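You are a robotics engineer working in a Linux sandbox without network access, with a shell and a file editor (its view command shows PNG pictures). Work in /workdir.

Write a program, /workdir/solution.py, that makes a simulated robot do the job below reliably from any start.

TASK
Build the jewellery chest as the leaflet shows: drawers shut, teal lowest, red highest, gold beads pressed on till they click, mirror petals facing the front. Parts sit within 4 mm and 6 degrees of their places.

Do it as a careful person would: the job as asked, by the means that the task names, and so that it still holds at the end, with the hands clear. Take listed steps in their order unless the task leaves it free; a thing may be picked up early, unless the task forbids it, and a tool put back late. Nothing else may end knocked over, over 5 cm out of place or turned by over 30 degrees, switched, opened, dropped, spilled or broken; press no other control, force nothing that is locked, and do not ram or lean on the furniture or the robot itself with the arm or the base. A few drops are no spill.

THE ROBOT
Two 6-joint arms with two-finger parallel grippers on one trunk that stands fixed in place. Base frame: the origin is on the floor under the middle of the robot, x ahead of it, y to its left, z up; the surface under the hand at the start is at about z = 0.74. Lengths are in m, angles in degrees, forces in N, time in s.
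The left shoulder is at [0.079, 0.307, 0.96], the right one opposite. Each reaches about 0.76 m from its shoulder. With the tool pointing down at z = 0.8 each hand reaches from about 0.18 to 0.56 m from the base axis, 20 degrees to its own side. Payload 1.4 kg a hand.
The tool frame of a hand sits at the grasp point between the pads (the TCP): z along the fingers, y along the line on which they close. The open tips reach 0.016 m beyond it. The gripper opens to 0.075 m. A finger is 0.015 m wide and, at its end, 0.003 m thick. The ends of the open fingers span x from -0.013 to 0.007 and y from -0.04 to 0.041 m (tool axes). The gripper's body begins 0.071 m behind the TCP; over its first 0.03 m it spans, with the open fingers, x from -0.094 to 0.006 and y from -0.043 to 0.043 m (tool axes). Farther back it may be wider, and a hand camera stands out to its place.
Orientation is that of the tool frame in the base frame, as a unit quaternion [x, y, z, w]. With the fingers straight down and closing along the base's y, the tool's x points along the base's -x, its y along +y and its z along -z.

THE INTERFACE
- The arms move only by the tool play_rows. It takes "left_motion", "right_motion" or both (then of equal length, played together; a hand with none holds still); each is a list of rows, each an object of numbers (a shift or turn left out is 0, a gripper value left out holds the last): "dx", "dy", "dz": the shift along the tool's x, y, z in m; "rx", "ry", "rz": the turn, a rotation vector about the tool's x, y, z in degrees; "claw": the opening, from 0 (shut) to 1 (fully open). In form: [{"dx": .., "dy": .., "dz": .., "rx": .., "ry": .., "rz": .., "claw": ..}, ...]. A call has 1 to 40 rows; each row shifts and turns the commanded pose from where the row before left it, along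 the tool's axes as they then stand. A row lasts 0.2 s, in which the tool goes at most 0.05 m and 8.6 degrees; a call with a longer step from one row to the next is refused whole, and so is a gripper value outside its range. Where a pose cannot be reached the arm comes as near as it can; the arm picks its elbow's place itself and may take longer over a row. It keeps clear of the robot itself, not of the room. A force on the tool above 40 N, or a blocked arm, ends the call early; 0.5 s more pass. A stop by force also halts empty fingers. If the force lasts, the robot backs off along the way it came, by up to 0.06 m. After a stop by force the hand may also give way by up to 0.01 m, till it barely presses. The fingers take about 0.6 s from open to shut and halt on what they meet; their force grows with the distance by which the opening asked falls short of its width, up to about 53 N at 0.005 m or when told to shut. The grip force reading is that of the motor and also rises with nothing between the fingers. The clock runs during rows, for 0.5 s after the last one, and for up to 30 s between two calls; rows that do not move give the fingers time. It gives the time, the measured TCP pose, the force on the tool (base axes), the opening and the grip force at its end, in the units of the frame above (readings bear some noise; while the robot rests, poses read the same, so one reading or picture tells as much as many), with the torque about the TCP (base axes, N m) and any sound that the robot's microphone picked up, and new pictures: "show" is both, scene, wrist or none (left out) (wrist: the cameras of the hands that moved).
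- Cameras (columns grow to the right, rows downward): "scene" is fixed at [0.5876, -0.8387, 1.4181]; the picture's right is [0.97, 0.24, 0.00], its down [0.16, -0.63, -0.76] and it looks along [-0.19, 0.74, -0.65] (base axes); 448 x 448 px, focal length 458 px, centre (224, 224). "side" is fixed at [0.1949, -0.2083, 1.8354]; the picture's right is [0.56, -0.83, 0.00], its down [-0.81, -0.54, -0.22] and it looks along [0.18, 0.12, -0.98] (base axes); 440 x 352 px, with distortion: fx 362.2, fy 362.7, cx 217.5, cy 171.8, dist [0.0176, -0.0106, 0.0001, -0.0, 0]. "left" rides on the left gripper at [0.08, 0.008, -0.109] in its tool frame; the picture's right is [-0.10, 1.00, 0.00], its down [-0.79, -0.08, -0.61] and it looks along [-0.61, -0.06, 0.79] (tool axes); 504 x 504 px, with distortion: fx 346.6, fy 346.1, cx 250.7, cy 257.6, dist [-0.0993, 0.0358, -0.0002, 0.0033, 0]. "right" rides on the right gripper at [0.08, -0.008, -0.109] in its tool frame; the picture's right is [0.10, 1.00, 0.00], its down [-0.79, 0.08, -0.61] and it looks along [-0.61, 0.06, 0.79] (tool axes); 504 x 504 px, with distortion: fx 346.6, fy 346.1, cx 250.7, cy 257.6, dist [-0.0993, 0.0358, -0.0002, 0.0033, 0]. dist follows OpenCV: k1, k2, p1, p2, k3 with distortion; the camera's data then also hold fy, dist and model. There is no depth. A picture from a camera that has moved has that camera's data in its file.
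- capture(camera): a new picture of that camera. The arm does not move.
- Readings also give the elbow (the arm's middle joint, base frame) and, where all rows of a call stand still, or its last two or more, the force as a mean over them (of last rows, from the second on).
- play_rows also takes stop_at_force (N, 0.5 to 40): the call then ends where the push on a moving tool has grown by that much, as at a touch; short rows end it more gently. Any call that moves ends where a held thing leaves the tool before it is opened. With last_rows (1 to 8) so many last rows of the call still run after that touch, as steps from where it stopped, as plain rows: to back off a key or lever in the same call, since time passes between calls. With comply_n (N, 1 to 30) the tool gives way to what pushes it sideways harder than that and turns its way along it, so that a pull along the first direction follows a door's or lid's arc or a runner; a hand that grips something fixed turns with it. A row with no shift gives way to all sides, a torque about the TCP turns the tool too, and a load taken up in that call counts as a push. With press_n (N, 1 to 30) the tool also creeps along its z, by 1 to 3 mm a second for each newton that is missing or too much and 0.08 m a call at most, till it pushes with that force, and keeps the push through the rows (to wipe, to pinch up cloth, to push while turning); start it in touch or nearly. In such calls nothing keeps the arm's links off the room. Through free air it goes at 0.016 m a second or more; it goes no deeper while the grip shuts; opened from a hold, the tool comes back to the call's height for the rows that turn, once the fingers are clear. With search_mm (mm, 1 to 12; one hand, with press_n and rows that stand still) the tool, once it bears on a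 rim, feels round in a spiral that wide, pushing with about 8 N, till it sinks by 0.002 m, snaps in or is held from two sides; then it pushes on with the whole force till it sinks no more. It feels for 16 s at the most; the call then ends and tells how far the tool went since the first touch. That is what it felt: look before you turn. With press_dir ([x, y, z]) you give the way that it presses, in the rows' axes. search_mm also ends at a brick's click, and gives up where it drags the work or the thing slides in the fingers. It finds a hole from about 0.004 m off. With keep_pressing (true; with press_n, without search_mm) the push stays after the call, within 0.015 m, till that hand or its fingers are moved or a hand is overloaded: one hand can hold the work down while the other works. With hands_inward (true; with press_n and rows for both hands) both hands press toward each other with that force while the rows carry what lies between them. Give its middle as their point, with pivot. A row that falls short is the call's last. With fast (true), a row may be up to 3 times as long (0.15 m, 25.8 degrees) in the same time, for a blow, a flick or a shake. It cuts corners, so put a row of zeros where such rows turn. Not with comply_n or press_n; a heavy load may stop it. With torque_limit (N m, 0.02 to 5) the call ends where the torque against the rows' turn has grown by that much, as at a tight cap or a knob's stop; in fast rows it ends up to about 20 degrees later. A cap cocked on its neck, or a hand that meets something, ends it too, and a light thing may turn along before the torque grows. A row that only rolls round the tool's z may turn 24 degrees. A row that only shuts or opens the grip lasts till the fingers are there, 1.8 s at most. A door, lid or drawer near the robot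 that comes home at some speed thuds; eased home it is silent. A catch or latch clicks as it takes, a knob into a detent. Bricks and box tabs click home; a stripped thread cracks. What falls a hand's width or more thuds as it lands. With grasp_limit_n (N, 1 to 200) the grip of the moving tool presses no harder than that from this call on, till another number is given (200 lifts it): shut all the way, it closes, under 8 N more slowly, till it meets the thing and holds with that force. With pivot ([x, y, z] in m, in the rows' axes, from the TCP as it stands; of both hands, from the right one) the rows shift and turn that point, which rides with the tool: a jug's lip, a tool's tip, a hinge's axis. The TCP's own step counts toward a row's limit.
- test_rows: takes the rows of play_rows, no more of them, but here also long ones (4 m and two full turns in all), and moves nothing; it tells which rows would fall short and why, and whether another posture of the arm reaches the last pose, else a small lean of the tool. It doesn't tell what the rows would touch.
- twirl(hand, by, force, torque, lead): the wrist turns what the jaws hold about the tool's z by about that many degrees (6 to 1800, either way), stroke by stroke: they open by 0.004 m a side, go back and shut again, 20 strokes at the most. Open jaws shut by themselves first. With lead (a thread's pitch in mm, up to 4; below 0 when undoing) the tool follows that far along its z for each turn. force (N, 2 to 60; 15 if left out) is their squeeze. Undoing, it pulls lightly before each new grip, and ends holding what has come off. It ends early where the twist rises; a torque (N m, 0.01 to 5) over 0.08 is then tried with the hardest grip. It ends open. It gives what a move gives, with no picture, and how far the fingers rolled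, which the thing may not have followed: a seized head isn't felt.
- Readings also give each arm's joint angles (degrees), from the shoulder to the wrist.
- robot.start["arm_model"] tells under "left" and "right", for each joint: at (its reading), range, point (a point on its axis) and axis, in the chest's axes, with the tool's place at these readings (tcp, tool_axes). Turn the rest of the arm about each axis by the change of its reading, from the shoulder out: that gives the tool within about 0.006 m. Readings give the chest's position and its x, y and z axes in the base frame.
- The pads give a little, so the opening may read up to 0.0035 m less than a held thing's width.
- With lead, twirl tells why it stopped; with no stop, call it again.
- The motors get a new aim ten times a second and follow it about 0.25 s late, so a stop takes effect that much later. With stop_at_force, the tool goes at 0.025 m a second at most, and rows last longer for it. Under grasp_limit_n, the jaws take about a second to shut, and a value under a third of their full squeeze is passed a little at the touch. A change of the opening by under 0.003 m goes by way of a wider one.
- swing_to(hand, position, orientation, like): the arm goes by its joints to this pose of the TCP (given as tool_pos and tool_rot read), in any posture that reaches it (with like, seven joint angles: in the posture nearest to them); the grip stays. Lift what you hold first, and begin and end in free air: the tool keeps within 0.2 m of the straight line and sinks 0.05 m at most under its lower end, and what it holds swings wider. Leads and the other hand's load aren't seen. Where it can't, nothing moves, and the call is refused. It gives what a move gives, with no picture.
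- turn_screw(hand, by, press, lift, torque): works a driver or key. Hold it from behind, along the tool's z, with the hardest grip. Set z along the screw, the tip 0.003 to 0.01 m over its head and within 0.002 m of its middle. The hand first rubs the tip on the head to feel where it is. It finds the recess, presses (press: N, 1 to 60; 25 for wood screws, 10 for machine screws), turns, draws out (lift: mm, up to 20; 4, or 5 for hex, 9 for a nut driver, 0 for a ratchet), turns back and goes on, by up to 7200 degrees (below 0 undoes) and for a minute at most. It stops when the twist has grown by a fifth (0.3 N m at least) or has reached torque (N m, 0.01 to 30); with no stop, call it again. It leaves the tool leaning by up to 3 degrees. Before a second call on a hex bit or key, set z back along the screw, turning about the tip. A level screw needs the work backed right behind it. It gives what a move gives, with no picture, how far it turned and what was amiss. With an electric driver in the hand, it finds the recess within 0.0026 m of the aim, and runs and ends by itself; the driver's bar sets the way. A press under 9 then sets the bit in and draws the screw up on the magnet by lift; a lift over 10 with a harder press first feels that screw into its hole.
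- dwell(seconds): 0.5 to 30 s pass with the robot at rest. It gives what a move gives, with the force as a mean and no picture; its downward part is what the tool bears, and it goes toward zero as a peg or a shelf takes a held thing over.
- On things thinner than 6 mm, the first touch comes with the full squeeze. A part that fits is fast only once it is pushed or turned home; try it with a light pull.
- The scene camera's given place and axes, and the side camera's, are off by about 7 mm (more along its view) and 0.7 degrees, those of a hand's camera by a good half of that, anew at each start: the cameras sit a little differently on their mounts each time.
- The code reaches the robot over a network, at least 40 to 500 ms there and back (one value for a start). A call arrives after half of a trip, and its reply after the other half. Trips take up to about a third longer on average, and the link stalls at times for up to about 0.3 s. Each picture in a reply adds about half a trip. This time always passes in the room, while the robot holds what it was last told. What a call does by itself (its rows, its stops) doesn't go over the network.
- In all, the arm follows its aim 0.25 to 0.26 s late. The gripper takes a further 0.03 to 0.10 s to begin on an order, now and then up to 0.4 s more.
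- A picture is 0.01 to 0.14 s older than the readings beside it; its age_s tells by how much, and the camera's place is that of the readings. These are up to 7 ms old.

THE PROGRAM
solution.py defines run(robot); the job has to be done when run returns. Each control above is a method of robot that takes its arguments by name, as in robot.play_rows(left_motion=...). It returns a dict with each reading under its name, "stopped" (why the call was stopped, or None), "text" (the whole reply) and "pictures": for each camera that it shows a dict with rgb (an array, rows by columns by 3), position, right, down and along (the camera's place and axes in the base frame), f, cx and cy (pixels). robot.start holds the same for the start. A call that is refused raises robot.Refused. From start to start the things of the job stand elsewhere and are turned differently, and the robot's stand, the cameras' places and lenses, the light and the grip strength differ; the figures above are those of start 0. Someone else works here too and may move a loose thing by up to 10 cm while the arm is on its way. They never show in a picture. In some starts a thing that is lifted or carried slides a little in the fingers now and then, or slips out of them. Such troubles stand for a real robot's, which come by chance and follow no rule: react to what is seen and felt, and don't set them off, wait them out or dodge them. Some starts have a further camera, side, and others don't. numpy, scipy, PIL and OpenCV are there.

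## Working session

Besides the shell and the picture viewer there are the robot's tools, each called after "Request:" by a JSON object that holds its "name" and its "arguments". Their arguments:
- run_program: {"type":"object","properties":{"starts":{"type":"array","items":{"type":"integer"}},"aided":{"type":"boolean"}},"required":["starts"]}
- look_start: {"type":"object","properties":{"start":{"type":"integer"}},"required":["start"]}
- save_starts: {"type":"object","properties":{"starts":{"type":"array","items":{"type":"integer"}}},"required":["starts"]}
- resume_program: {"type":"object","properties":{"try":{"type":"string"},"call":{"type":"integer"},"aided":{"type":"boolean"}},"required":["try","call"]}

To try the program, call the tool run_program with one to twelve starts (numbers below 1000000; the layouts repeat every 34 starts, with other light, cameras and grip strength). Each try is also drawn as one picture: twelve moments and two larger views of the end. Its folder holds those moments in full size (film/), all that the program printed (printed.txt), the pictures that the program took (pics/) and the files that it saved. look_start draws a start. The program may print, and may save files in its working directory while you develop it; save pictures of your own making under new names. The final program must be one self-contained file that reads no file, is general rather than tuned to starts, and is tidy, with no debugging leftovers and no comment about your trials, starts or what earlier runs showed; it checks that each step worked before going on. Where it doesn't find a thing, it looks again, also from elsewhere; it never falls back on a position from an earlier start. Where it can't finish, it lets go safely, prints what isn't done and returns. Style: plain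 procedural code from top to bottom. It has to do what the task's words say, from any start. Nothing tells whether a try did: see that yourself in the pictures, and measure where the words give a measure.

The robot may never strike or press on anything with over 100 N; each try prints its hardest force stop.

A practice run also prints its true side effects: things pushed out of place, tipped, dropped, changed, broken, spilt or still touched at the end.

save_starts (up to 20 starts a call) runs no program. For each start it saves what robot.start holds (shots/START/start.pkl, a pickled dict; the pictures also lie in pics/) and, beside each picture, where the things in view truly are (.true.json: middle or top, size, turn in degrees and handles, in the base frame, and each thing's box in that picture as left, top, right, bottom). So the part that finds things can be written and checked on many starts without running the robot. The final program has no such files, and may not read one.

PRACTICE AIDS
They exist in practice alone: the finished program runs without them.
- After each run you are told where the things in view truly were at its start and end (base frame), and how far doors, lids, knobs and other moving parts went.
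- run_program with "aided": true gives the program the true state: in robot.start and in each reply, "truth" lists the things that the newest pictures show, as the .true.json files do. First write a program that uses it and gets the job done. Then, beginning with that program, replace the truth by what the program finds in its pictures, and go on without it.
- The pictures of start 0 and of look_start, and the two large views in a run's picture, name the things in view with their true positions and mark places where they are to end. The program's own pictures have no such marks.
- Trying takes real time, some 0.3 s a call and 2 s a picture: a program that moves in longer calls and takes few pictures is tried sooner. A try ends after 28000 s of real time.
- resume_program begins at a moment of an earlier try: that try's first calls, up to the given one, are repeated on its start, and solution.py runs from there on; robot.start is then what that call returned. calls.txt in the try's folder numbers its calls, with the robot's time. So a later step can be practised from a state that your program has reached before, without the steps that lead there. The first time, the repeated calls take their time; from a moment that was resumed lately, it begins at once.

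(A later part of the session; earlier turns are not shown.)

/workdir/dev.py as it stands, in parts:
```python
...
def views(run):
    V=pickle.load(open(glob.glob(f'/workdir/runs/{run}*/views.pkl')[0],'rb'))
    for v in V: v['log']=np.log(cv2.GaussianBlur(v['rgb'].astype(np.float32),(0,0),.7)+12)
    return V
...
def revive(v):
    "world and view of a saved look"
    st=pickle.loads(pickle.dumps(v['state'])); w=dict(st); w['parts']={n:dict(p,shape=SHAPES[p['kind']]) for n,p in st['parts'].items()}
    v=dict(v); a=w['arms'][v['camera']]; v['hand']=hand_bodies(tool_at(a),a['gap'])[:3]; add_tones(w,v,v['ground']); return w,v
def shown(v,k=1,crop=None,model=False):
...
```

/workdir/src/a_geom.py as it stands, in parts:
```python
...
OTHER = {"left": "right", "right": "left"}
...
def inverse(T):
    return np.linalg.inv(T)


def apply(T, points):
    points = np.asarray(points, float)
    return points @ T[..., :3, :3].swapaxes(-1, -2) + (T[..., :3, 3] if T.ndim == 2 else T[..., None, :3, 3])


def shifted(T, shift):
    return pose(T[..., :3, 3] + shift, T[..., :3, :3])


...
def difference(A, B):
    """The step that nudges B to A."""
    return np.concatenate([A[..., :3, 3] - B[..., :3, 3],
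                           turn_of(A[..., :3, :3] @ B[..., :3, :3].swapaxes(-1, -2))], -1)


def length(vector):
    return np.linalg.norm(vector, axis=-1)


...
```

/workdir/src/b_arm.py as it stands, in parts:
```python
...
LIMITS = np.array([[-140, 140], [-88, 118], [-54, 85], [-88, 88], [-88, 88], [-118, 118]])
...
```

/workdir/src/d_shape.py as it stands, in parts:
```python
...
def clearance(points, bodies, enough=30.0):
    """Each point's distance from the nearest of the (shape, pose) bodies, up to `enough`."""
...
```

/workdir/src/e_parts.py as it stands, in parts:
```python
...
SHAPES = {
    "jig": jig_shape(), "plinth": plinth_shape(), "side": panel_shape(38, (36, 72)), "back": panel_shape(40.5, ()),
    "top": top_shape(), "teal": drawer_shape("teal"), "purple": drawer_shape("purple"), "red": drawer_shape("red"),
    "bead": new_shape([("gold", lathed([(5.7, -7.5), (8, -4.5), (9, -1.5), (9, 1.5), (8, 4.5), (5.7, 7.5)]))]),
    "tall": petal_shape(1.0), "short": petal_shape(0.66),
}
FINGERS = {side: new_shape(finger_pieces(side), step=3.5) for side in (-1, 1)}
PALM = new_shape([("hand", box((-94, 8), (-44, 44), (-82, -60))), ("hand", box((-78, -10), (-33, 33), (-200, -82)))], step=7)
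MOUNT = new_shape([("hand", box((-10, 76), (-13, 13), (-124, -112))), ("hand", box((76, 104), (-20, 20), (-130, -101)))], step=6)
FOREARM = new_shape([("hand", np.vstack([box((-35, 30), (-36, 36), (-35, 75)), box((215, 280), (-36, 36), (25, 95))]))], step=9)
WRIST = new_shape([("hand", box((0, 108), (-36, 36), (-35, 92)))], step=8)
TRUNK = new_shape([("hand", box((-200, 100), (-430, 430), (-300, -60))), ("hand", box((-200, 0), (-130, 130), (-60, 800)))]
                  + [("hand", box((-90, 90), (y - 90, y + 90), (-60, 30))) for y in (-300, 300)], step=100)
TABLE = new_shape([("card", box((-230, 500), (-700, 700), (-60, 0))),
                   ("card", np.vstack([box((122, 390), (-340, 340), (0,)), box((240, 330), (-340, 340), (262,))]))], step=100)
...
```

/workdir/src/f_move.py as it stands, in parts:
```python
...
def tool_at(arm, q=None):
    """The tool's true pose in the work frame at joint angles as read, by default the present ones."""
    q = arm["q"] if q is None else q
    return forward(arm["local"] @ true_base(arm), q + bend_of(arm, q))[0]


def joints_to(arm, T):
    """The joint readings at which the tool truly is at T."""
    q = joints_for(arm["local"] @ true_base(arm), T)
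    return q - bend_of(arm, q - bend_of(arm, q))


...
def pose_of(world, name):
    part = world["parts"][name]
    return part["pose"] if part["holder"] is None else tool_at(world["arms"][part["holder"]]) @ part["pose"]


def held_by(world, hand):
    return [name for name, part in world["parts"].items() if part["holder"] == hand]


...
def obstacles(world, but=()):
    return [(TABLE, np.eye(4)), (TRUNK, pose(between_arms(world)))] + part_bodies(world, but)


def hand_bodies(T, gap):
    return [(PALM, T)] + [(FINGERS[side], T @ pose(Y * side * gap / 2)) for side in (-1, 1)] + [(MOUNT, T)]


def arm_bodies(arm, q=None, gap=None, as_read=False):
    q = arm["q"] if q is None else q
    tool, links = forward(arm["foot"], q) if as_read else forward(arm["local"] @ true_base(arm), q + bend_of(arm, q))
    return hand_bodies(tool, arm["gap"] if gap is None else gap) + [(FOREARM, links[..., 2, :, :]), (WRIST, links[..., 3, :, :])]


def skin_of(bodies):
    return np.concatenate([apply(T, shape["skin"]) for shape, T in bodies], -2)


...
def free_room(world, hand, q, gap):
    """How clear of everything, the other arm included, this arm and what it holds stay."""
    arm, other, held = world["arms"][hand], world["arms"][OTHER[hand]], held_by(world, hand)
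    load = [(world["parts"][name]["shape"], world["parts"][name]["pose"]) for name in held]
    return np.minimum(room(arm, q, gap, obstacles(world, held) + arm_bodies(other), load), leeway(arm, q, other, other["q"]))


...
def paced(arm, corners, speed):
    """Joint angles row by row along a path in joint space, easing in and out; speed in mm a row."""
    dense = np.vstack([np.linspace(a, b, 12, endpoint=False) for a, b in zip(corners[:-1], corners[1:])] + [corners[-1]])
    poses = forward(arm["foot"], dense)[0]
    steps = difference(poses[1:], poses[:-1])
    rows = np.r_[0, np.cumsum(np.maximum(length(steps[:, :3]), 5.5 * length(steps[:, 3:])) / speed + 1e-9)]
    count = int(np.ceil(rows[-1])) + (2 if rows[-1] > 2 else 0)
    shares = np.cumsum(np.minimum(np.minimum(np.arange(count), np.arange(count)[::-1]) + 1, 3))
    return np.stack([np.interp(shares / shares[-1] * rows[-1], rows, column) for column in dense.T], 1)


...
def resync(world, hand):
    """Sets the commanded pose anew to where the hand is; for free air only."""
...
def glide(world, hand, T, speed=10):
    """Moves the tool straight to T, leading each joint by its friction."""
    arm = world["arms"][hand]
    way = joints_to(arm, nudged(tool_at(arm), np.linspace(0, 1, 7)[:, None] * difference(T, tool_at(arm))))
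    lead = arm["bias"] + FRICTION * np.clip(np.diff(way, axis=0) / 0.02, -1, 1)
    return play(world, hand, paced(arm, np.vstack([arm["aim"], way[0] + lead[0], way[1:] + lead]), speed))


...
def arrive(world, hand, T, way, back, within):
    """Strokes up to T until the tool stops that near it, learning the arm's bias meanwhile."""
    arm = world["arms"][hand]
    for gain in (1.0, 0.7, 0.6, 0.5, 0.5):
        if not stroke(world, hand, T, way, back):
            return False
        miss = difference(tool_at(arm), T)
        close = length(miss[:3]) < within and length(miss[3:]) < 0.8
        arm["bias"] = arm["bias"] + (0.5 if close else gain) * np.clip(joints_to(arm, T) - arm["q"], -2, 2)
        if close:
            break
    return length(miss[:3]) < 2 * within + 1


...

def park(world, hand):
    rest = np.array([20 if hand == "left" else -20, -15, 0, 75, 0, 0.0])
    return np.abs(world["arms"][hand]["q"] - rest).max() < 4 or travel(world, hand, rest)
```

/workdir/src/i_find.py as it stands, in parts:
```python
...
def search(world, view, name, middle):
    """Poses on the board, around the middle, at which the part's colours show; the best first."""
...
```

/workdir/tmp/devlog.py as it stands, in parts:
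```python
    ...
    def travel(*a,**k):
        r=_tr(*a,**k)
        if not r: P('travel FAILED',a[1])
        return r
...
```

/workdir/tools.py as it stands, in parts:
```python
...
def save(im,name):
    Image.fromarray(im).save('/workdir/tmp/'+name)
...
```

```bash
cd /workdir; cat tmp/devlog.py; cat mk.py; cat dev.py; cat tmp/t18.py; cat tmp/t20.py; cat lg
```

```text
import pickle, traceback, time, base64, zlib
np.set_printoptions(suppress=True,precision=2,linewidth=200)
VIEWS=[]; DEPTH=[0]; W=[None]
LOG=open('log.txt','w')
def P(*a): print(' '*DEPTH[0]+'%.0f'%(W[0]['reply']['t'] if W[0] else 0),*a,file=LOG,flush=True)
def said(world):
    r=world['reply']; return [l for l in r['text'].split('\n') if l and not l.startswith(('left_','right_','t:','chest','left joints','right joints','truth'))]
def show_truth(world,*keys):
    for t in world['reply'].get('truth',[]):
        if any(k in t['name'] for k in keys): print('   truth',t['name'],t['centre'],t['size'],t['yaw'],t['tilt'],t['foot_top_z'])
def brief(x):
    if isinstance(x,np.ndarray) and x.shape==(4,4): return 'T'+brief(np.r_[x[:3,3],turn_of(x)])
    if isinstance(x,np.ndarray) and x.shape==(6,6): return 'sd'+brief(np.sqrt(np.abs(np.diag(x))))
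    if isinstance(x,np.ndarray): return str(x.round(1).tolist()).replace(', ',' ').replace('-0.0','0').replace('.0','') if x.size<8 else 'arr'
    if isinstance(x,(float,np.floating)): return '%.2f'%x
    if isinstance(x,(str,int,bool,np.bool_)) or x is None: return str(x)
    if isinstance(x,tuple): return '('+','.join(map(brief,x))+')'
    return '.'
def traced(name,enter=True):
    f=globals()[name]
    def g(*a,**k):
        if enter: P('>',name,*[brief(x) for x in a if brief(x)!='.'])
        DEPTH[0]+=1; t=time.process_time()
        try: r=f(*a,**k)
        finally: DEPTH[0]-=1
        t=time.process_time()-t
        if not enter or r is False: P('<',name,*([] if enter else [x for x in a if isinstance(x,str)]),brief(r),'cpu %.1f'%t if t>3 else '')
        return r
    globals()[name]=g
_look=look
def look(world,hand,*a,**k):
    v=_look(world,hand,*a,**k); arm=world['arms'][hand]
    VIEWS.append({**{k:v[k] for k in('rgb','pose','lens','dist','camera','placed','doubt','hand')},'ground':world.get(hand+' ground'),'state':state_of(world),'t':world['reply']['t'],'truth':world['reply'].get('truth')})
    VIEWS[-1]['hand']=[T for _,T in v['hand']]; v['no']=len(VIEWS)-1
    P(f'look#{len(VIEWS)-1}',hand[0],'' if v['placed'] else 'UNPLACED',brief(v.get('miss')))
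    return v
_fit=fit_bodies
def fit_bodies(sights,bodies,doubt):
    r=_fit(sights,bodies,doubt); kind=lambda sh:([k for k,s in SHAPES.items() if s is sh]+['?'])[0]
    P('fit',*[v.get('no') for v,_ in sights],kind(bodies[0][0]),brief(difference(r[0],bodies[0][1])),'%.2f'%r[1])
    for view,_ in sights:
        if 'no' in view: VIEWS[view['no']].setdefault('fits',[]).append((view['pose'],[(kind(sh),r[0]@inverse(bodies[0][1])@T) for sh,T in bodies]))
    return r
_note=note
def note(world,reply):
    W[0]=world; r=_note(world,reply); s=[l for l in said(world) if not l.startswith(('Moved','ok','done'))]
    if reply.get('stopped') or any(k in reply.get('text','') for k in ('click','thud','short by','sound','heard','left the')): P('!!',reply.get('stopped'),s)
    return r
_stroke=stroke
def stroke(world,hand,T,way,back,beyond=0.0):
    r=_stroke(world,hand,T,way,back,beyond); n,job=CUR; Tn=tool_at(world['arms'][hand])
    tip=apply(Tn@inverse(T),job['mouth'])-job['mouth'] if beyond else None
    P('stroke',hand[0],brief(difference(Tn,T)),'' if r else 'FAILED',*(['tip',brief(tip)] if beyond else [])); return r
_claw=set_claw
def set_claw(world,hand,gap):
    _claw(world,hand,gap); P('claw',hand,brief(float(gap)),'->',brief(world['arms'][hand]['gap']))
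_plan=plan
def plan(world,name,*a):
    t=time.process_time(); st=_plan(world,name,*a)
    P('plan',name,'%.1fs'%(time.process_time()-t),st and [(s['hand'],*s['grasp'][:3,3].round().astype(int).tolist(),*s['grasp'][:3,2].round(1).tolist(),int(s['width'])) for s in st]); return st
_shove=shove
def shove(world,hand,way,distance,most):
    global play
    old=play; arm=world['arms'][hand]; T0=tool_at(arm)
    def play(w,h,aims,*a,**k):
        r=old(w,h,aims,*a,**k); P('  push',brief(difference(tool_at(arm),T0)),'lead',brief(difference(tool_at(arm,arm['aim']-arm['bias']),tool_at(arm))),'F',w['reply'][h+'_contact_force']); return r
    P('shove',brief(float(distance)))
    try: return _shove(world,hand,way,distance,most)
    finally: play=old
def state_of(world):
    return pickle.loads(pickle.dumps({**{k:v for k,v in world.items() if k not in('robot','reply','parts') and 'grasps' not in k},'parts':{n:{k:v for k,v in p.items() if k!='shape'} for n,p in world['parts'].items()}}))
def restore(robot,state):
    w={'chance':np.random.default_rng(0),**state,'robot':robot}; w['parts']={n:dict(p,shape=SHAPES[p['kind']]) for n,p in state['parts'].items()}; note(w,robot.start); return w
for _n in ('find','pick','hand_over','put','take_aim','peck','grip','let_go','press'): traced(_n)
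for _n in ('travel',): 
    _tr=travel
    def travel(*a,**k):
        r=_tr(*a,**k)
        if not r: P('travel FAILED',a[1])
        return r
CHECK={}; CUR=[None,None]
_mount=mount
def mount(world,name,job):
    CHECK[name]=(world['reply']['t'],state_of(world)); P('=====',name)
    CUR[:]=name,job
    if name==globals().get('STOP'): return False
    return _mount(world,name,job)
_run=run
def run(robot):
    try:
        if 'RESUME' in globals():
            first,state=pickle.loads(zlib.decompress(base64.b64decode(RESUME))); world=restore(robot,state)
            jobs=leaflet(); names=list(jobs)
            for name in names[names.index(first):]:
                if not mount(world,name,jobs[name]): print('Not done:',name); break
            for hand in HANDS: park(world,hand)
        else: _run(robot)
    except Exception: print(traceback.format_exc())
    pickle.dump(VIEWS,open('views.pkl','wb')); pickle.dump(CHECK,open('check.pkl','wb'))
TRIES=1
"""mk.py [--from RUN job] [--stop job] [extra files]: builds a dev solution; prints the call to resume from"""
import sys,glob,pickle,base64,zlib
a=sys.argv[1:]; tail=''
src=''.join(open(f).read() for f in sorted(glob.glob('/workdir/src/*.py')))+'\n\n'+open('/workdir/tmp/devlog.py').read()
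while a:
    if a[0]=='--from':
        d=glob.glob(f'/workdir/runs/{a[1]}*')[0]; C=pickle.load(open(d+'/check.pkl','rb')); n=[k for k in C if k.startswith(a[2])][0]; t,state=C[n]
        tail+='RESUME=%r\n'%base64.b64encode(zlib.compress(pickle.dumps((n,state))))
        calls=[l.split() for l in open(d+'/calls.txt') if l.strip()]
        print(d,t,[c for c in calls if abs(float(c[1])-t)<0.06]); a=a[3:]
    elif a[0]=='--stop': tail+='STOP=[k for k in leaflet() if k.startswith(%r)][0]\n'%a[1]; a=a[2:]
    else: src+='\n\n'+open(a[0]).read(); a=a[1:]
src+='\n'+tail; compile(src,'solution.py','exec'); open('/workdir/solution.py','w').write(src)
import sys,glob; sys.path.insert(0,'/workdir')
from tools import *
for _f in sorted(glob.glob('/workdir/src/*.py')): exec(compile(open(_f).read(),_f,'exec'),globals())
np.set_printoptions(suppress=True,precision=2,linewidth=200)
def rect(view,origin,u,v,nu,nv,res=.25,tick=10):
    "image with rows along -v, columns along u; nu=(min,max)"
    U,V=np.meshgrid(np.arange(nu[0],nu[1],res),np.arange(nv[1],nv[0],-res))
    P=np.array(origin,float)+U[...,None]*np.array(u)+V[...,None]*np.array(v)
    q=pixels_of(view,P).astype(np.float32)
    im=cv2.remap(view['rgb'],q[...,0],q[...,1],cv2.INTER_CUBIC)
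    im=(255*(im/255.)**.75).astype(np.uint8)
    for a in range(int(np.ceil(nu[0]/tick))*tick,int(nu[1]),tick):
        c=int(round((a-nu[0])/res)); cv2.putText(im,str(a),(c-8,12),0,.35,(255,0,0))
        for b in range(int(np.ceil(nv[0]/tick))*tick,int(nv[1]),tick):
            r=int(round((nv[1]-b)/res)); cv2.drawMarker(im,(c,r),(255,0,0),cv2.MARKER_CROSS,4)
    for b in range(int(np.ceil(nv[0]/tick))*tick,int(nv[1]),tick): cv2.putText(im,str(b),(0,int(round((nv[1]-b)/res))+4),0,.35,(255,0,0))
    return im
def views(run):
    V=pickle.load(open(glob.glob(f'/workdir/runs/{run}*/views.pkl')[0],'rb'))
    for v in V: v['log']=np.log(cv2.GaussianBlur(v['rgb'].astype(np.float32),(0,0),.7)+12)
    return V
def overlay(view,bodies,screens=(),k=2,crop=None,colour=(255,0,0),gamma=.7):
    im=up((255*(view['rgb']/255.)**gamma).astype(np.uint8),k)
    for i,(sh,T) in enumerate(bodies):
        px=edge_evidence(view,sh,T,T[:3,3],list(screens)+list(bodies[:i])+list(bodies[i+1:]),np.zeros(1))[2]
        for p in (px+.5)*k-.5: cv2.circle(im,(int(p[0]*8),int(p[1]*8)),6,colour,-1,cv2.LINE_AA,3)
    return im if crop is None else im[crop[1]*k:crop[3]*k,crop[0]*k:crop[2]*k]

def revive(v):
    "world and view of a saved look"
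    st=pickle.loads(pickle.dumps(v['state'])); w=dict(st); w['parts']={n:dict(p,shape=SHAPES[p['kind']]) for n,p in st['parts'].items()}
    v=dict(v); a=w['arms'][v['camera']]; v['hand']=hand_bodies(tool_at(a),a['gap'])[:3]; add_tones(w,v,v['ground']); return w,v
def shown(v,k=1,crop=None,model=False):
    "saved view with its fits drawn"
    w,v=revive(v); im=up((255*(v['rgb']/255.)**.7).astype(np.uint8),k)
    F=[(v['pose'],[(p['kind'],pose_of(w,n)) for n,p in w['parts'].items() if p['known']])] if model else v.get('fits',[])
    for (T,bodies),col in zip(F,[(255,0,0),(0,255,0),(0,80,255),(255,255,0)]*3):
        u=dict(v,pose=T); B=[(SHAPES[n],P) for n,P in bodies]
        for i,(sh,P) in enumerate(B):
            px=edge_evidence(u,sh,P,P[:3,3],B[:i]+B[i+1:]+v['hand'],np.zeros(1))[2]
            for p in (px+.5)*k-.5: cv2.circle(im,(int(p[0]*8),int(p[1]*8)),5,col,-1,cv2.LINE_AA,3)
    return im if crop is None else im[int(crop[1]*k):int(crop[3]*k),int(crop[0]*k):int(crop[2]*k)]
exec(open('/workdir/tmp/fake.py').read())
def jobs():
    J=[('first side panel',part_pose((1.5,44,22)),-Z,14.5),('second side panel',part_pose((1.5,-44,22),180),-Z,14.5),('back panel',part_pose((37,0,22),-90),-Z,14.5),('top',part_pose((0,0,130.5)),-Z,7)]
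    J+=[(c+' drawer',part_pose((-36.5-38.5,0,22+36*k)),X,28) for k,c in enumerate(('teal','purple','red'))]
    J+=[(c+' bead',pose((-41.5-7.5,0,38.5+36*k),turn(-90*Y)),X,9) for k,c in enumerate(('first','second','third'))]
    J+=[(n,part_pose((18,y,152.5),-90),-Z,10.5) for n,y in (('first short petal',-36.5),('second short petal',36.5),('tall petal',0))]
    return J
def desc(T):
    z=T[:3,2]; return '(z %.1f %.1f %.1f)'%tuple(z)
cache={}
if __name__=='__main__':
  for org in [eval(a) for a in sys.argv[1:]]:
    w=fake_world(org+(748,)); w.update(cache); print(org)
    for p in w['parts'].values(): p['known']=True
    w['parts']['top']['pose']=part_pose((-94,403,0),62)
    for n,S,way,entry in jobs():
        t=time.time(); st=plan(w,n,S,way,entry); t=time.time()-t
        print('  %-20s %.1fs'%(n,t),len(grasps_for(w,w['parts'][n]['kind'])[0]),st and [(s['hand'],s['grasp'][:3,3].round().tolist()) for s in st],st and (desc(st[0]['pick']@st[0]['grasp']),desc(st[-1]['put']@st[-1]['grasp']),round(float(joint_margin(w['arms'][st[-1]['hand']],joints_to(w['arms'][st[-1]['hand']],st[-1]['put']@st[-1]['grasp']))))))
        w['parts'][n]['pose']=shifted(S,38.5*X) if 'drawer' in n else S
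    cache={k:v for k,v in w.items() if 'grasps' in k}
exec(open('/workdir/dev.py').read())
import time
V=views('023'); w1,_=revive(V[1]); w,_=revive(V[2]); a=w['arms']['right']; goal=a['q'].copy()
w['chance']=w1['chance']
G=inverse(w['parts']['red drawer']['pose']); a['local']=w1['arms']['right']['local']
a['q']=a['aim']=joints_to(a,shifted(pose_of(w1,'red drawer')@G,32*Z)); print(a['q'],goal)
def play(world,hand,aims,claw=None):
    q=np.array(aims)-a['bias']; print(len(q)); r=free_room(world,hand,q,a['gap']); T=tool_at(a,q)
    for k in range(0,len(q),4): print(k,q[k].round(),T[k,:3,3].round(),r[k].round())
    print('min',r.min(),r.argmin()); return True
t=time.time(); print(travel(w,'right',goal),time.time()-t)
#!/bin/bash
# lg RUN [from-pattern] : compact log (free strokes hidden)
f=$(ls /workdir/runs/$1*/log.txt | head -1)
awk -v p="${2:-.}" '$0~p{on=1} on' $f | grep -v 'stroke . \[[^t]*$' | grep -v '> grip\|> let_go' | cut -c1-${W:-130} | head -${3:-70}
```

```bash
cd /workdir; ls runs | tail -5; ls runs/023*/ runs/023*/film; sed -n 310,330p runs/023*/calls.txt | cut -c1-200; cat tmp/fake.py; ./lg 023 . 40
```

```text
019_start0
020_start0
021_start0
022_start0
023_start0
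runs/023_start0/:
calls.txt
check.pkl
film
film.png
log.txt
pics
printed.txt
solution.py
views.pkl

runs/023_start0/film:
00_421s.png
01_444s.png
02_469s.png
03_535s.png
04_566s.png
05_598s.png
06_631s.png
07_671s.png
08_707s.png
09_787s.png
10_830s.png
11_859s.png
310 681.2 s play_rows
311 681.9 s play_rows
312 683.9 s play_rows
313 692.1 s play_rows
314 695.8 s play_rows
315 696.0 s capture
316 699.6 s play_rows
317 701.4 s play_rows
318 701.5 s capture
319 703.9 s play_rows
320 705.9 s play_rows
321 707.2 s play_rows
322 709.0 s play_rows
323 728.1 s play_rows
324 729.9 s play_rows
325 729.9 s capture
326 731.9 s play_rows
327 737.9 s play_rows
328 737.9 s capture
329 738.2 s capture
330 744.4 s play_rows
exec(open('/workdir/dev.py').read())
import time
def fake_world(org=(503,-150,748)):
    class R: start=load(0)
    w=new_world(R)
    for a in w['arms'].values(): a['board']=pose(org)
    return w
684 ===== red drawer
684 > find red drawer
 696 look#0 r  [-1.2 -0.9 -0.2 -0.1 0 -0.2]
 696 fit 0 red [0.4 -0.7 0 -0.2 0.3 -0.1] 0.92
696 plan red drawer 0.7s [('right', -20, 0, 23, 0.6, 0.0, -0.8, 6)]
696 > pick red drawer
 701 look#1 r  [-1 -0.5 -0.4 0 0 -0.1]
 701 fit 1 red [0.7 0 0 0.1 -0.4 0] 0.89
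  707 claw right 0.00 -> 4.60
709 > put red drawer T[-36.5 0 94 0 0 0]
 730 look#2 r  [-1.6 0.1 -0.1 0.1 0.1 0.2]
 730 fit 2 red [2.7 0.3 0.2 0.3 0.5 -0.1] 0.85
 732 > take_aim red drawer
  738 look#3 l  [1 1.4 0.9 0.1 0 0.2]
  738 look#4 r  [-1.6 0.1 -0.3 0 0 0.2]
  738 fit 4 plinth [-0.1 0.8 0 0 0 -0.3] 0.42
  738 fit 3 plinth [0.4 1 -0.1 0 0.1 -0.1] 0.45
  738 fit 4 3 red [-1.2 0.4 0.4 0.3 0.1 -0.2] 0.71
 753 > peck red drawer T[-36.5 0 94 0 0 0] arr
  755 stroke r [8.8 0 0.5 0.1 -0.2 0.2]  tip [8.8 0.3 0.8]
 755 shove 42.62
 756   push [3.5 0.1 -0.3 -0.2 0 -0.1] lead [6 2 1.1 0.6 -0.4 0.4] F [-1.8, 0.0, 0.5]
 757   push [5.5 1.2 -0.3 -0.2 0.2 0.3] lead [7.4 0.8 1.2 0.7 -0.6 0.1] F [-4.1, -1.8, 0.3]
 757   push [7.1 1.1 0 -0.1 0.4 0.4] lead [7.9 0.4 0.9 0.7 -0.9 -0.2] F [-3.9, -0.6, 0.6]
 758   push [11.1 0.6 1.1 -0.2 0.4 0.7] lead [9.4 0.3 -0.3 0.8 -1.1 -0.7] F [-4.9, -0.7, 2.6]
 759   push [13 0.5 0.6 0.1 0.6 0.6] lead [10.4 0.2 -0.2 0.6 -1.4 -0.8] F [-3.8, -1.2, 1.5]
 760   push [14.4 0.3 0.1 -0.2 0.8 0.5] lead [8.9 -2.1 -2 0.3 -0.9 -1] F [-3.9, -0.7, 2.6]
 761   push [15.5 0.5 -0.1 -0.2 0.8 0.5] lead [9.2 -2.5 -1.9 0.4 -1.2 -1.1] F [-4.0, -0.2, 2.0]
 761   push [17.3 0.3 -0.2 0.1 0.6 0.3] lead [8.4 -2.5 -1.8 0.2 -1.3 -1.2] F [-2.9, -0.3, 2.5]
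 762   push [19.2 -0.2 -0.4 0.2 0.1 0.1] lead [8.3 -2.1 -1.5 0.1 -1 -1.1] F [-3.9, 0.4, 2.5]
 763   push [20.1 0.1 -1.2 0.2 0.1 0.1] lead [9.2 -2.4 -0.6 0 -1.1 -1.2] F [-4.6, 0.2, 3.2]
 764   push [21.5 0.3 -1.1 0.1 0.1 0] lead [8.7 -2.7 -0.2 0 -1.1 -1.1] F [-2.9, -0.2, 1.6]
 764   push [23.2 -0.5 -0.8 0.1 0.1 0] lead [8.3 -2 -0.1 -0.1 -1.2 -1.1] F [-3.6, -0.9, 1.6]
 765   push [24.2 -0.3 -0.9 0.1 0.1 0] lead [9 -2 0.2 -0.1 -1.2 -1.1] F [-3.0, 0.0, 1.0]
 766   push [25.5 -1 -0.5 0.2 -0.1 -0.2] lead [8.7 -1.2 0.1 -0.2 -1.1 -0.8] F [-2.6, 0.9, 1.1]
 767   push [28.7 -2.1 -2.1 0 0 -0.7] lead [6.8 0.4 1.8 -0.1 -1.2 -0.3] F [-0.7, -0.7, -0.4]
 768   push [32 -1.8 -1.4 -0.2 -0.2 -0.8] lead [5.6 0.9 2 0.1 -0.9 0.1] F [-1.9, -1.5, 0.6]
 768   push [34.6 -1.7 -0.5 -0.2 -0.6 -0.5] lead [5.2 1.5 1.6 0.2 -0.5 0.1] F [0.0, -0.1, 0.1]
 769   push [37.9 -1.7 0.5 -0.1 -0.7 -0.7] lead [3.6 2.2 0.8 0.1 -0.2 0.5] F [-0.4, -0.1, -0.3]
 770   push [41 -1.2 0.2 -0.2 -0.6 -0.1] lead [2.8 2.5 0.8 0.2 0.1 0.2] F [-2.8, -1.9, -0.6]
```

View /workdir/start0/pics/000_scene.png

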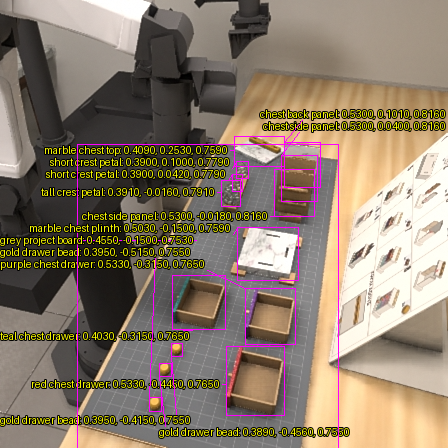

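```bash
cd /workdir; cat > tmp/t21.py <<'E'
exec(open('/workdir/dev.py').read())
V=views('023')
ims=[shown(V[i],1,model=True) for i in (0,1,2,3)]
save(np.vstack([np.hstack(ims[:2]),np.hstack(ims[2:])]),'a.png') if False else None
from PIL import Image
Image.fromarray(np.vstack([np.hstack(ims[:2]),np.hstack(ims[2:])])).save('/workdir/tmp/a.png')
E
python tmp/t21.py; cat tools.py | head -40
```

```text
import pickle, json, numpy as np, cv2
from PIL import Image
def load(s):
    return pickle.load(open(f'/workdir/shots/{s}/start.pkl','rb'))
def truth(s):
    T={}
    import glob
    out=[]
    for f in sorted(glob.glob(f'/workdir/shots/{s}/pics/*.true.json')):
        for t in json.load(open(f))['things']:
            if not any(o['name']==t['name'] and o['centre']==t['centre'] for o in out): out.append(t)
    return out
def up(im,k,interp=cv2.INTER_CUBIC):
    return cv2.resize(im,None,fx=k,fy=k,interpolation=interp)
def save(im,name):
    Image.fromarray(im).save('/workdir/tmp/'+name)
def logpics(run,name='log.pkl'):
    st,log=pickle.load(open(f'/workdir/runs/{run}/{name}','rb'))
    return st,log
def grid(ims,cols,labels=None):
    ims=[np.ascontiguousarray(i) for i in ims]
    h=max(i.shape[0] for i in ims); w=max(i.shape[1] for i in ims)
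    out=np.zeros((h*((len(ims)+cols-1)//cols),w*cols,3),np.uint8)
    for k,i in enumerate(ims):
        i=i.copy()
        if labels is not None: cv2.putText(i,str(labels[k]),(5,20),0,0.6,(255,0,0),2)
        out[k//cols*h:k//cols*h+i.shape[0],k%cols*w:k%cols*w+i.shape[1]]=i
    return out
def origin(s):
    T={t['name']:np.array(t['centre'])*1000 for t in truth(s)}
    for n,o in (('grey project board',(-48,0)),('marble chest plinth',(0,0)),('chest back panel',(27,251)),('purple chest drawer',(30,-165)),('teal chest drawer',(-100,-165))):
        if n in T: return np.r_[T[n][:2]-o,748.]
```

View /workdir/tmp/a.png

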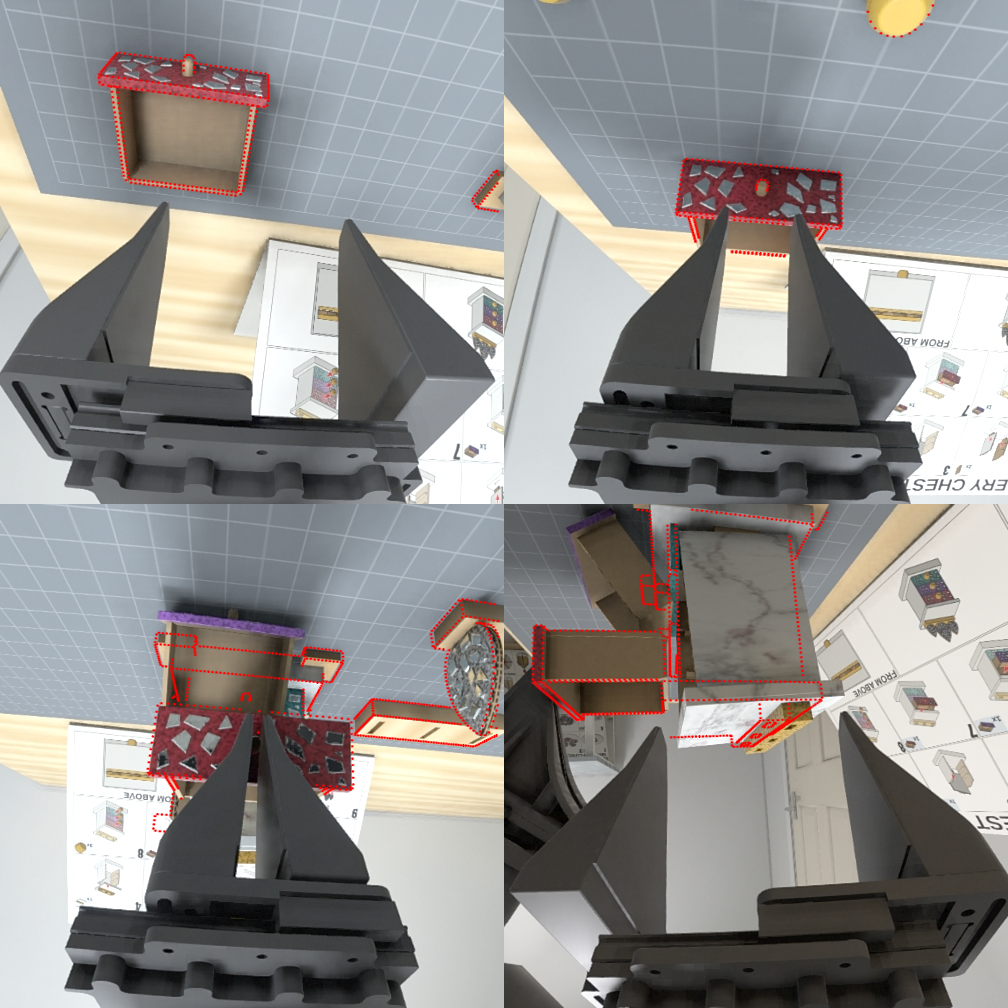

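```bash
cd /workdir; cat > tmp/t20.py <<'E'
exec(open('/workdir/dev.py').read())
import time
V=views('023'); w1,_=revive(V[1]); w,_=revive(V[2]); a=w['arms']['right']; goal=a['q'].copy()
w['chance']=w1['chance']
G=inverse(w['parts']['red drawer']['pose']); a['local']=w1['arms']['right']['local']
a['q']=a['aim']=joints_to(a,shifted(pose_of(w1,'red drawer')@G,32*Z)); print(a['q'],goal)
def play(world,hand,aims,claw=None):
    q=np.array(aims)-a['bias']; print(len(q)); r=free_room(world,hand,q,a['gap']); T=tool_at(a,q)
    chest=[(p['shape'],p['pose']) for n,p in w['parts'].items() if n in ('top','first side panel','second side panel','back panel','purple drawer','teal drawer')]
    for k in range(0,len(q)):
        B=arm_bodies(a,q[k])+[(SHAPES['red'],T[k]@inverse(G))]
        print(k,q[k].round(),T[k,:3,3].round(),r[k].round(),[int(clearance(skin_of([b]),chest,99).min()) for b in B])
    print('min',r.min(),r.argmin()); return True
t=time.time(); print(travel(w,'right',goal),time.time()-t)
E
python tmp/t20.py
```

```text
[-22.43  29.81  23.39   1.48  13.37 -19.83] [ 32.97   0.1   45.13  12.25 -15.98  27.34]
31
0 [-23.  29.  22.   3.  14. -20.] [ -14. -297.   66.] 30.0 [99, 99, 99, 99, 99, 99, 99]
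1 [-24.  26.  21.   6.  15. -21.] [ -13. -304.   86.] 30.0 [99, 99, 99, 99, 99, 99, 99]
2 [-26.  23.  18.  11.  17. -22.] [ -15. -314.  118.] 30.0 [99, 99, 99, 99, 99, 99, 99]
3 [-28.  20.  16.  16.  19. -23.] [ -19. -323.  149.] 30.0 [99, 99, 99, 99, 99, 99, 99]
4 [-29.  16.  13.  21.  21. -24.] [ -26. -330.  180.] 30.0 [99, 99, 99, 99, 99, 99, 99]
5 [-31.  13.  11.  26.  23. -25.] [ -35. -335.  211.] 30.0 [99, 99, 99, 99, 99, 99, 99]
6 [-33.  10.   9.  31.  25. -26.] [ -47. -339.  242.] 30.0 [99, 99, 99, 99, 99, 99, 99]
7 [-31.   7.   8.  34.  24. -25.] [ -50. -319.  257.] 30.0 [99, 99, 99, 99, 99, 99, 99]
8 [-26.   4.   9.  36.  21. -22.] [ -50. -288.  264.] 30.0 [99, 99, 99, 99, 99, 99, 99]
9 [-21.   2.  10.  38.  19. -20.] [ -53. -256.  271.] 30.0 [99, 99, 99, 99, 99, 99, 99]
10 [-16.  -1.  11.  39.  16. -18.] [ -60. -225.  278.] 30.0 [99, 99, 99, 99, 99, 99, 99]
11 [-11.  -3.  12.  41.  14. -15.] [ -69. -195.  284.] 30.0 [99, 99, 99, 99, 99, 99, 99]
12 [ -6.  -6.  12.  43.  11. -12.] [ -81. -165.  290.] 30.0 [99, 99, 99, 99, 99, 99, 99]
13 [ -0.  -9.  13.  46.   8. -10.] [ -97. -138.  296.] 30.0 [99, 99, 99, 99, 99, 99, 99]
14 [  5. -12.  14.  48.   5.  -7.] [-115. -112.  302.] 30.0 [99, 99, 99, 99, 99, 99, 99]
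15 [ 11. -16.  15.  50.   2.  -4.] [-137.  -88.  307.] 30.0 [99, 99, 99, 99, 99, 99, 99]
16 [ 18. -19.  17.  53.  -2.  -1.] [-161.  -68.  312.] 30.0 [99, 99, 99, 99, 99, 99, 99]
17 [ 25. -23.  18.  55.  -6.   3.] [-188.  -51.  316.] 30.0 [99, 99, 99, 99, 99, 99, 99]
18 [ 33. -27.  19.  58. -10.   7.] [-217.  -38.  320.] 30.0 [99, 99, 99, 99, 99, 99, 99]
19 [ 41. -31.  21.  61. -14.  11.] [-248.  -31.  323.] 30.0 [99, 99, 99, 99, 99, 99, 99]
20 [ 51. -36.  22.  65. -19.  16.] [-280.  -29.  326.] 30.0 [99, 99, 99, 99, 99, 99, 99]
21 [ 49. -32.  25.  59. -19.  17.] [-260.  -14.  307.] 30.0 [99, 99, 99, 99, 99, 99, 99]
22 [ 46. -28.  28.  52. -18.  19.] [-239.   -1.  285.] 30.0 [99, 99, 99, 99, 99, 99, 99]
23 [ 44. -23.  31.  46. -18.  20.] [-219.    8.  261.] 30.0 [99, 99, 99, 99, 99, 99, 99]
24 [ 42. -19.  33.  39. -18.  21.] [-200.   13.  234.] 22.0 [99, 99, 99, 99, 99, 99, 73]
25 [ 40. -14.  36.  33. -17.  23.] [-184.   15.  206.] 25.0 [99, 99, 99, 99, 99, 99, 46]
26 [ 38.  -9.  39.  26. -17.  24.] [-169.   13.  176.] 30.0 [99, 99, 99, 99, 99, 99, 30]
27 [ 35.  -5.  42.  19. -16.  26.] [-158.    8.  146.] 21.0 [91, 82, 83, 99, 99, 99, 21]
28 [ 34.  -2.  44.  15. -16.  27.] [-152.    3.  126.] 17.0 [77, 72, 73, 99, 99, 99, 16]
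29 [ 33.   0.  45.  12. -16.  27.] [-149.    1.  115.] 15.0 [70, 67, 67, 99, 99, 99, 14]
30 [ 33.   0.  45.  12. -16.  27.] [-149.    1.  115.] 15.0 [70, 67, 67, 99, 99, 99, 14]
min 14.668463444406598 29
True 12.670047760009766
```

```bash
cd /workdir; cat > tmp/t22.py <<'E'
exec(open('/workdir/dev.py').read())
import time
V=views('023'); w,_=revive(V[2]); a=w['arms']['right']
for n,s in [('F',FINGERS[1]),('P',PALM),('M',MOUNT),('FA',FOREARM),('W',WRIST),('TR',TRUNK),('TB',TABLE)]+list(SHAPES.items()): print(n,len(s['skin']),len(s['corners']),s['planes'].shape,end=' | ')
q=a['q']+np.random.default_rng(0).normal(size=(100,6))*8
t=time.time(); r=free_room(w,'right',q,5); print('\nfree_room',time.time()-t)
t=time.time(); B=arm_bodies(a,q); print('bodies',time.time()-t)
t=time.time(); S=skin_of(B); print('skin',S.shape,time.time()-t)
O=obstacles(w,['red drawer'])+arm_bodies(w['arms']['left'])
for st in (1,8,16):
    t=time.time(); c=clearance(S[:,::st],O,80); print(st,time.time()-t)
E
python tmp/t22.py
```

```text
F 251 32 (4, 6, 4) | P 282 16 (2, 6, 4) | M 122 16 (2, 6, 4) | FA 314 16 (1, 8, 4) | W 202 8 (1, 6, 4) | TR 120 32 (4, 6, 4) | TB 117 16 (2, 6, 4) | jig 1144 80 (10, 6, 4) | plinth 673 8 (1, 6, 4) | side 579 48 (5, 10, 4) | back 512 32 (3, 10, 4) | top 623 16 (2, 6, 4) | teal 733 68 (6, 18, 4) | purple 733 68 (6, 18, 4) | red 733 68 (6, 18, 4) | bead 228 96 (1, 82, 4) | tall 232 52 (2, 22, 4) | short 169 52 (2, 22, 4) | 
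free_room 0.383328914642334
bodies 0.002162456512451172
skin (100, 1422, 3) 0.0059740543365478516
1 0.2437126636505127
8 0.030385494232177734
16 0.01690506935119629
```

```bash
cd /workdir; python - <<'E'
import re
p='src/e_parts.py'; s=open(p).read()
i=s.index('def skin_of')
s=s[:i]+'''def skin_of(bodies, stride=1):
    return np.concatenate([apply(T, shape["skin"][::stride]) for shape, T in bodies], -2)


def room(arm, q, gap, bodies, load=(), enough=30, stride=1):
    """How clear of the bodies the arm and its load stay, for each of these postures; a stride makes it a quick guess."""
    own = arm_bodies(arm, q, gap)
    tool, corners = own[0][1], np.vstack([apply(T, shape["corners"]) for shape, T in bodies])[::stride]
    return np.minimum(clearance(skin_of(own + [(shape, tool @ T) for shape, T in load], stride), bodies, enough).min(-1),
                      clearance(apply(inverse(tool), corners), hand_bodies(np.eye(4), gap) + list(load), enough).min(-1))


def leeway(arm, q, other, other_q, enough=30, stride=1):
    """How far these postures are from where the robot's own guard, going by the readings, parts the arms."""
    own, others = arm_bodies(arm, q, as_read=True), arm_bodies(other, other_q, as_read=True)
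    return np.minimum(clearance(skin_of(own, stride), others[4:], enough + 15).min(-1),
                      clearance(skin_of(own[4:], stride), others[:3], enough + 15).min(-1)) - 15


def free_room(world, hand, q, gap, **fineness):
    """How clear of everything, the other arm included, this arm and what it holds stay."""
    arm, other, held = world["arms"][hand], world["arms"][OTHER[hand]], held_by(world, hand)
    load = [(world["parts"][name]["shape"], world["parts"][name]["pose"]) for name in held]
    return np.minimum(room(arm, q, gap, obstacles(world, held) + arm_bodies(other), load, **fineness),
                      leeway(arm, q, other, other["q"], **fineness))
'''
open(p,'w').write(s)
p='src/f_move.py'; s=open(p).read()
s=s.replace('''    """Joint angles row by row along a path in joint space, easing in and out; speed in mm a row."""''','''    """Joint angles row by row along a path in joint space, easing in and out; speed in mm a row, for all legs or for each."""''')
s=s.replace('''    rows = np.r_[0, np.cumsum(np.maximum(length(steps[:, :3]), 5.5 * length(steps[:, 3:])) / speed + 1e-9)]
''','''    spans = np.maximum(length(steps[:, :3]), 5.5 * length(steps[:, 3:])).reshape(-1, 12)
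    rows = np.r_[0, np.cumsum(spans / np.reshape(speed, (-1, 1)) + 1e-9)]
''')
i=s.index('def travel'); j=s.index('def park')
s=s[:i]+'''def detour(world, hand, corners, gap):
    """Corners of a short way between two postures that keeps well clear of things, by narrowing random search."""
    for sizes in ((30, 15), (14, 7)):
        corners = np.insert(corners, np.arange(1, len(corners)), (corners[1:] + corners[:-1]) / 2, axis=0)
        for size in sizes:
            for k in range(1, len(corners) - 1):
                swerves = size * world["chance"].normal(size=(24, 6)) * (0.6, 1, 1, 1, 0.6, 0.6) * np.linspace(0, 1.5, 24)[:, None]
                tried = np.clip(corners[k] + swerves, LIMITS[:, 0] + 5, LIMITS[:, 1] - 5)
                legs = np.linspace(corners[[k - 1, k + 1], None], tried, 7)
                hazard = 1 + np.exp((55 - free_room(world, hand, legs, gap, enough=70, stride=7)) / 10)
                corners[k] = tried[(hazard.mean(0) * length(legs[-1] - legs[0])).sum(0).argmin()]
    return corners


def travel(world, hand, goal, claw=None):
    """Takes the arm through free air to these joint angles, the more slowly the nearer it comes to things."""
    arm = world["arms"][hand]
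    gap, ends = max(arm["gap"], claw or 0), np.array([arm["q"], goal])
    for wanted, growth in ((45, 0.3), (25, 0.2), (20, 0.1), (15, 0.05), (12, 0)):
        way = np.vstack([ends[0], paced(arm, ends if wanted > 40 else detour(world, hand, ends, gap), 14)])
        spare = free_room(world, hand, way, gap, enough=90, stride=2)
        from_ends = length(tool_at(arm, way)[:, None, :3, 3] - tool_at(arm, ends)[:, :3, 3])
        if (spare > np.minimum(wanted, (spare[[0, -1]] - 2 + growth * from_ends).min(1))).all():
            break
    else:
        return False
    if arm["stray"] and spare[0] > 15:
        resync(world, hand)
    arm["local"] = np.eye(4)
    speed = np.clip((ndimage.minimum_filter1d(spare, 4)[1:] - 5) / 2.5, 5, 34)
    rows = paced(arm, np.vstack([arm["aim"], way[1:] + arm["bias"]]), speed)
    return play(world, hand, np.vstack([rows, rows[-1]]), claw)


'''+s[j:]
s=s.replace('''        miss = difference(tool_at(arm), T)
        close''','''        miss = difference(tool_at(arm), T)
        if length(miss[:3]) > 13:
            glide(world, hand, shifted(tool_at(arm), -back * way))
            return False
        close''')
s=s.replace('''learning the arm's bias meanwhile."""''','''learning the arm's bias meanwhile.  Backs off if blocked."""''')
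open(p,'w').write(s)
E
python tmp/t20.py
```

```text
[-22.43  29.81  23.39   1.48  13.37 -19.83] [ 32.97   0.1   45.13  12.25 -15.98  27.34]
31
0 [-23.  29.  22.   3.  14. -20.] [ -14. -297.   66.] 30.0 [99, 99, 99, 99, 99, 99, 99]
1 [-24.  26.  21.   6.  15. -21.] [ -13. -304.   86.] 30.0 [99, 99, 99, 99, 99, 99, 99]
2 [-26.  23.  18.  11.  17. -22.] [ -15. -314.  118.] 30.0 [99, 99, 99, 99, 99, 99, 99]
3 [-28.  20.  16.  16.  19. -23.] [ -19. -323.  149.] 30.0 [99, 99, 99, 99, 99, 99, 99]
4 [-29.  16.  13.  21.  21. -24.] [ -26. -330.  180.] 30.0 [99, 99, 99, 99, 99, 99, 99]
5 [-31.  13.  11.  26.  23. -25.] [ -35. -335.  211.] 30.0 [99, 99, 99, 99, 99, 99, 99]
6 [-33.  10.   9.  31.  25. -26.] [ -47. -339.  242.] 30.0 [99, 99, 99, 99, 99, 99, 99]
7 [-31.   7.   8.  34.  24. -25.] [ -50. -319.  257.] 30.0 [99, 99, 99, 99, 99, 99, 99]
8 [-26.   4.   9.  36.  21. -22.] [ -50. -288.  264.] 30.0 [99, 99, 99, 99, 99, 99, 99]
9 [-21.   2.  10.  38.  19. -20.] [ -53. -256.  271.] 30.0 [99, 99, 99, 99, 99, 99, 99]
10 [-16.  -1.  11.  39.  16. -18.] [ -60. -225.  278.] 30.0 [99, 99, 99, 99, 99, 99, 99]
11 [-11.  -3.  12.  41.  14. -15.] [ -69. -195.  284.] 30.0 [99, 99, 99, 99, 99, 99, 99]
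12 [ -6.  -6.  12.  43.  11. -12.] [ -81. -165.  290.] 30.0 [99, 99, 99, 99, 99, 99, 99]
13 [ -0.  -9.  13.  46.   8. -10.] [ -97. -138.  296.] 30.0 [99, 99, 99, 99, 99, 99, 99]
14 [  5. -12.  14.  48.   5.  -7.] [-115. -112.  302.] 30.0 [99, 99, 99, 99, 99, 99, 99]
15 [ 11. -16.  15.  50.   2.  -4.] [-137.  -88.  307.] 30.0 [99, 99, 99, 99, 99, 99, 99]
16 [ 18. -19.  17.  53.  -2.  -1.] [-161.  -68.  312.] 30.0 [99, 99, 99, 99, 99, 99, 99]
17 [ 25. -23.  18.  55.  -6.   3.] [-188.  -51.  316.] 30.0 [99, 99, 99, 99, 99, 99, 99]
18 [ 33. -27.  19.  58. -10.   7.] [-217.  -38.  320.] 30.0 [99, 99, 99, 99, 99, 99, 99]
19 [ 41. -31.  21.  61. -14.  11.] [-248.  -31.  323.] 30.0 [99, 99, 99, 99, 99, 99, 99]
20 [ 51. -36.  22.  65. -19.  16.] [-280.  -29.  326.] 30.0 [99, 99, 99, 99, 99, 99, 99]
21 [ 49. -32.  25.  59. -19.  17.] [-260.  -14.  307.] 30.0 [99, 99, 99, 99, 99, 99, 99]
22 [ 46. -28.  28.  52. -18.  19.] [-239.   -1.  285.] 30.0 [99, 99, 99, 99, 99, 99, 99]
23 [ 44. -23.  31.  46. -18.  20.] [-219.    8.  261.] 30.0 [99, 99, 99, 99, 99, 99, 99]
24 [ 42. -19.  33.  39. -18.  21.] [-200.   13.  234.] 22.0 [99, 99, 99, 99, 99, 99, 73]
25 [ 40. -14.  36.  33. -17.  23.] [-184.   15.  206.] 25.0 [99, 99, 99, 99, 99, 99, 46]
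26 [ 38.  -9.  39.  26. -17.  24.] [-169.   13.  176.] 30.0 [99, 99, 99, 99, 99, 99, 30]
27 [ 35.  -5.  42.  19. -16.  26.] [-158.    8.  146.] 21.0 [91, 82, 83, 99, 99, 99, 21]
28 [ 34.  -2.  44.  15. -16.  27.] [-152.    3.  126.] 17.0 [77, 72, 73, 99, 99, 99, 16]
29 [ 33.   0.  45.  12. -16.  27.] [-149.    1.  115.] 15.0 [70, 67, 67, 99, 99, 99, 14]
30 [ 33.   0.  45.  12. -16.  27.] [-149.    1.  115.] 15.0 [70, 67, 67, 99, 99, 99, 14]
min 14.668463444406598 29
True 13.136640310287476Traceback (most recent call last):
  File "<stdin>", line 3, in <module>
ValueError: substring not found
```

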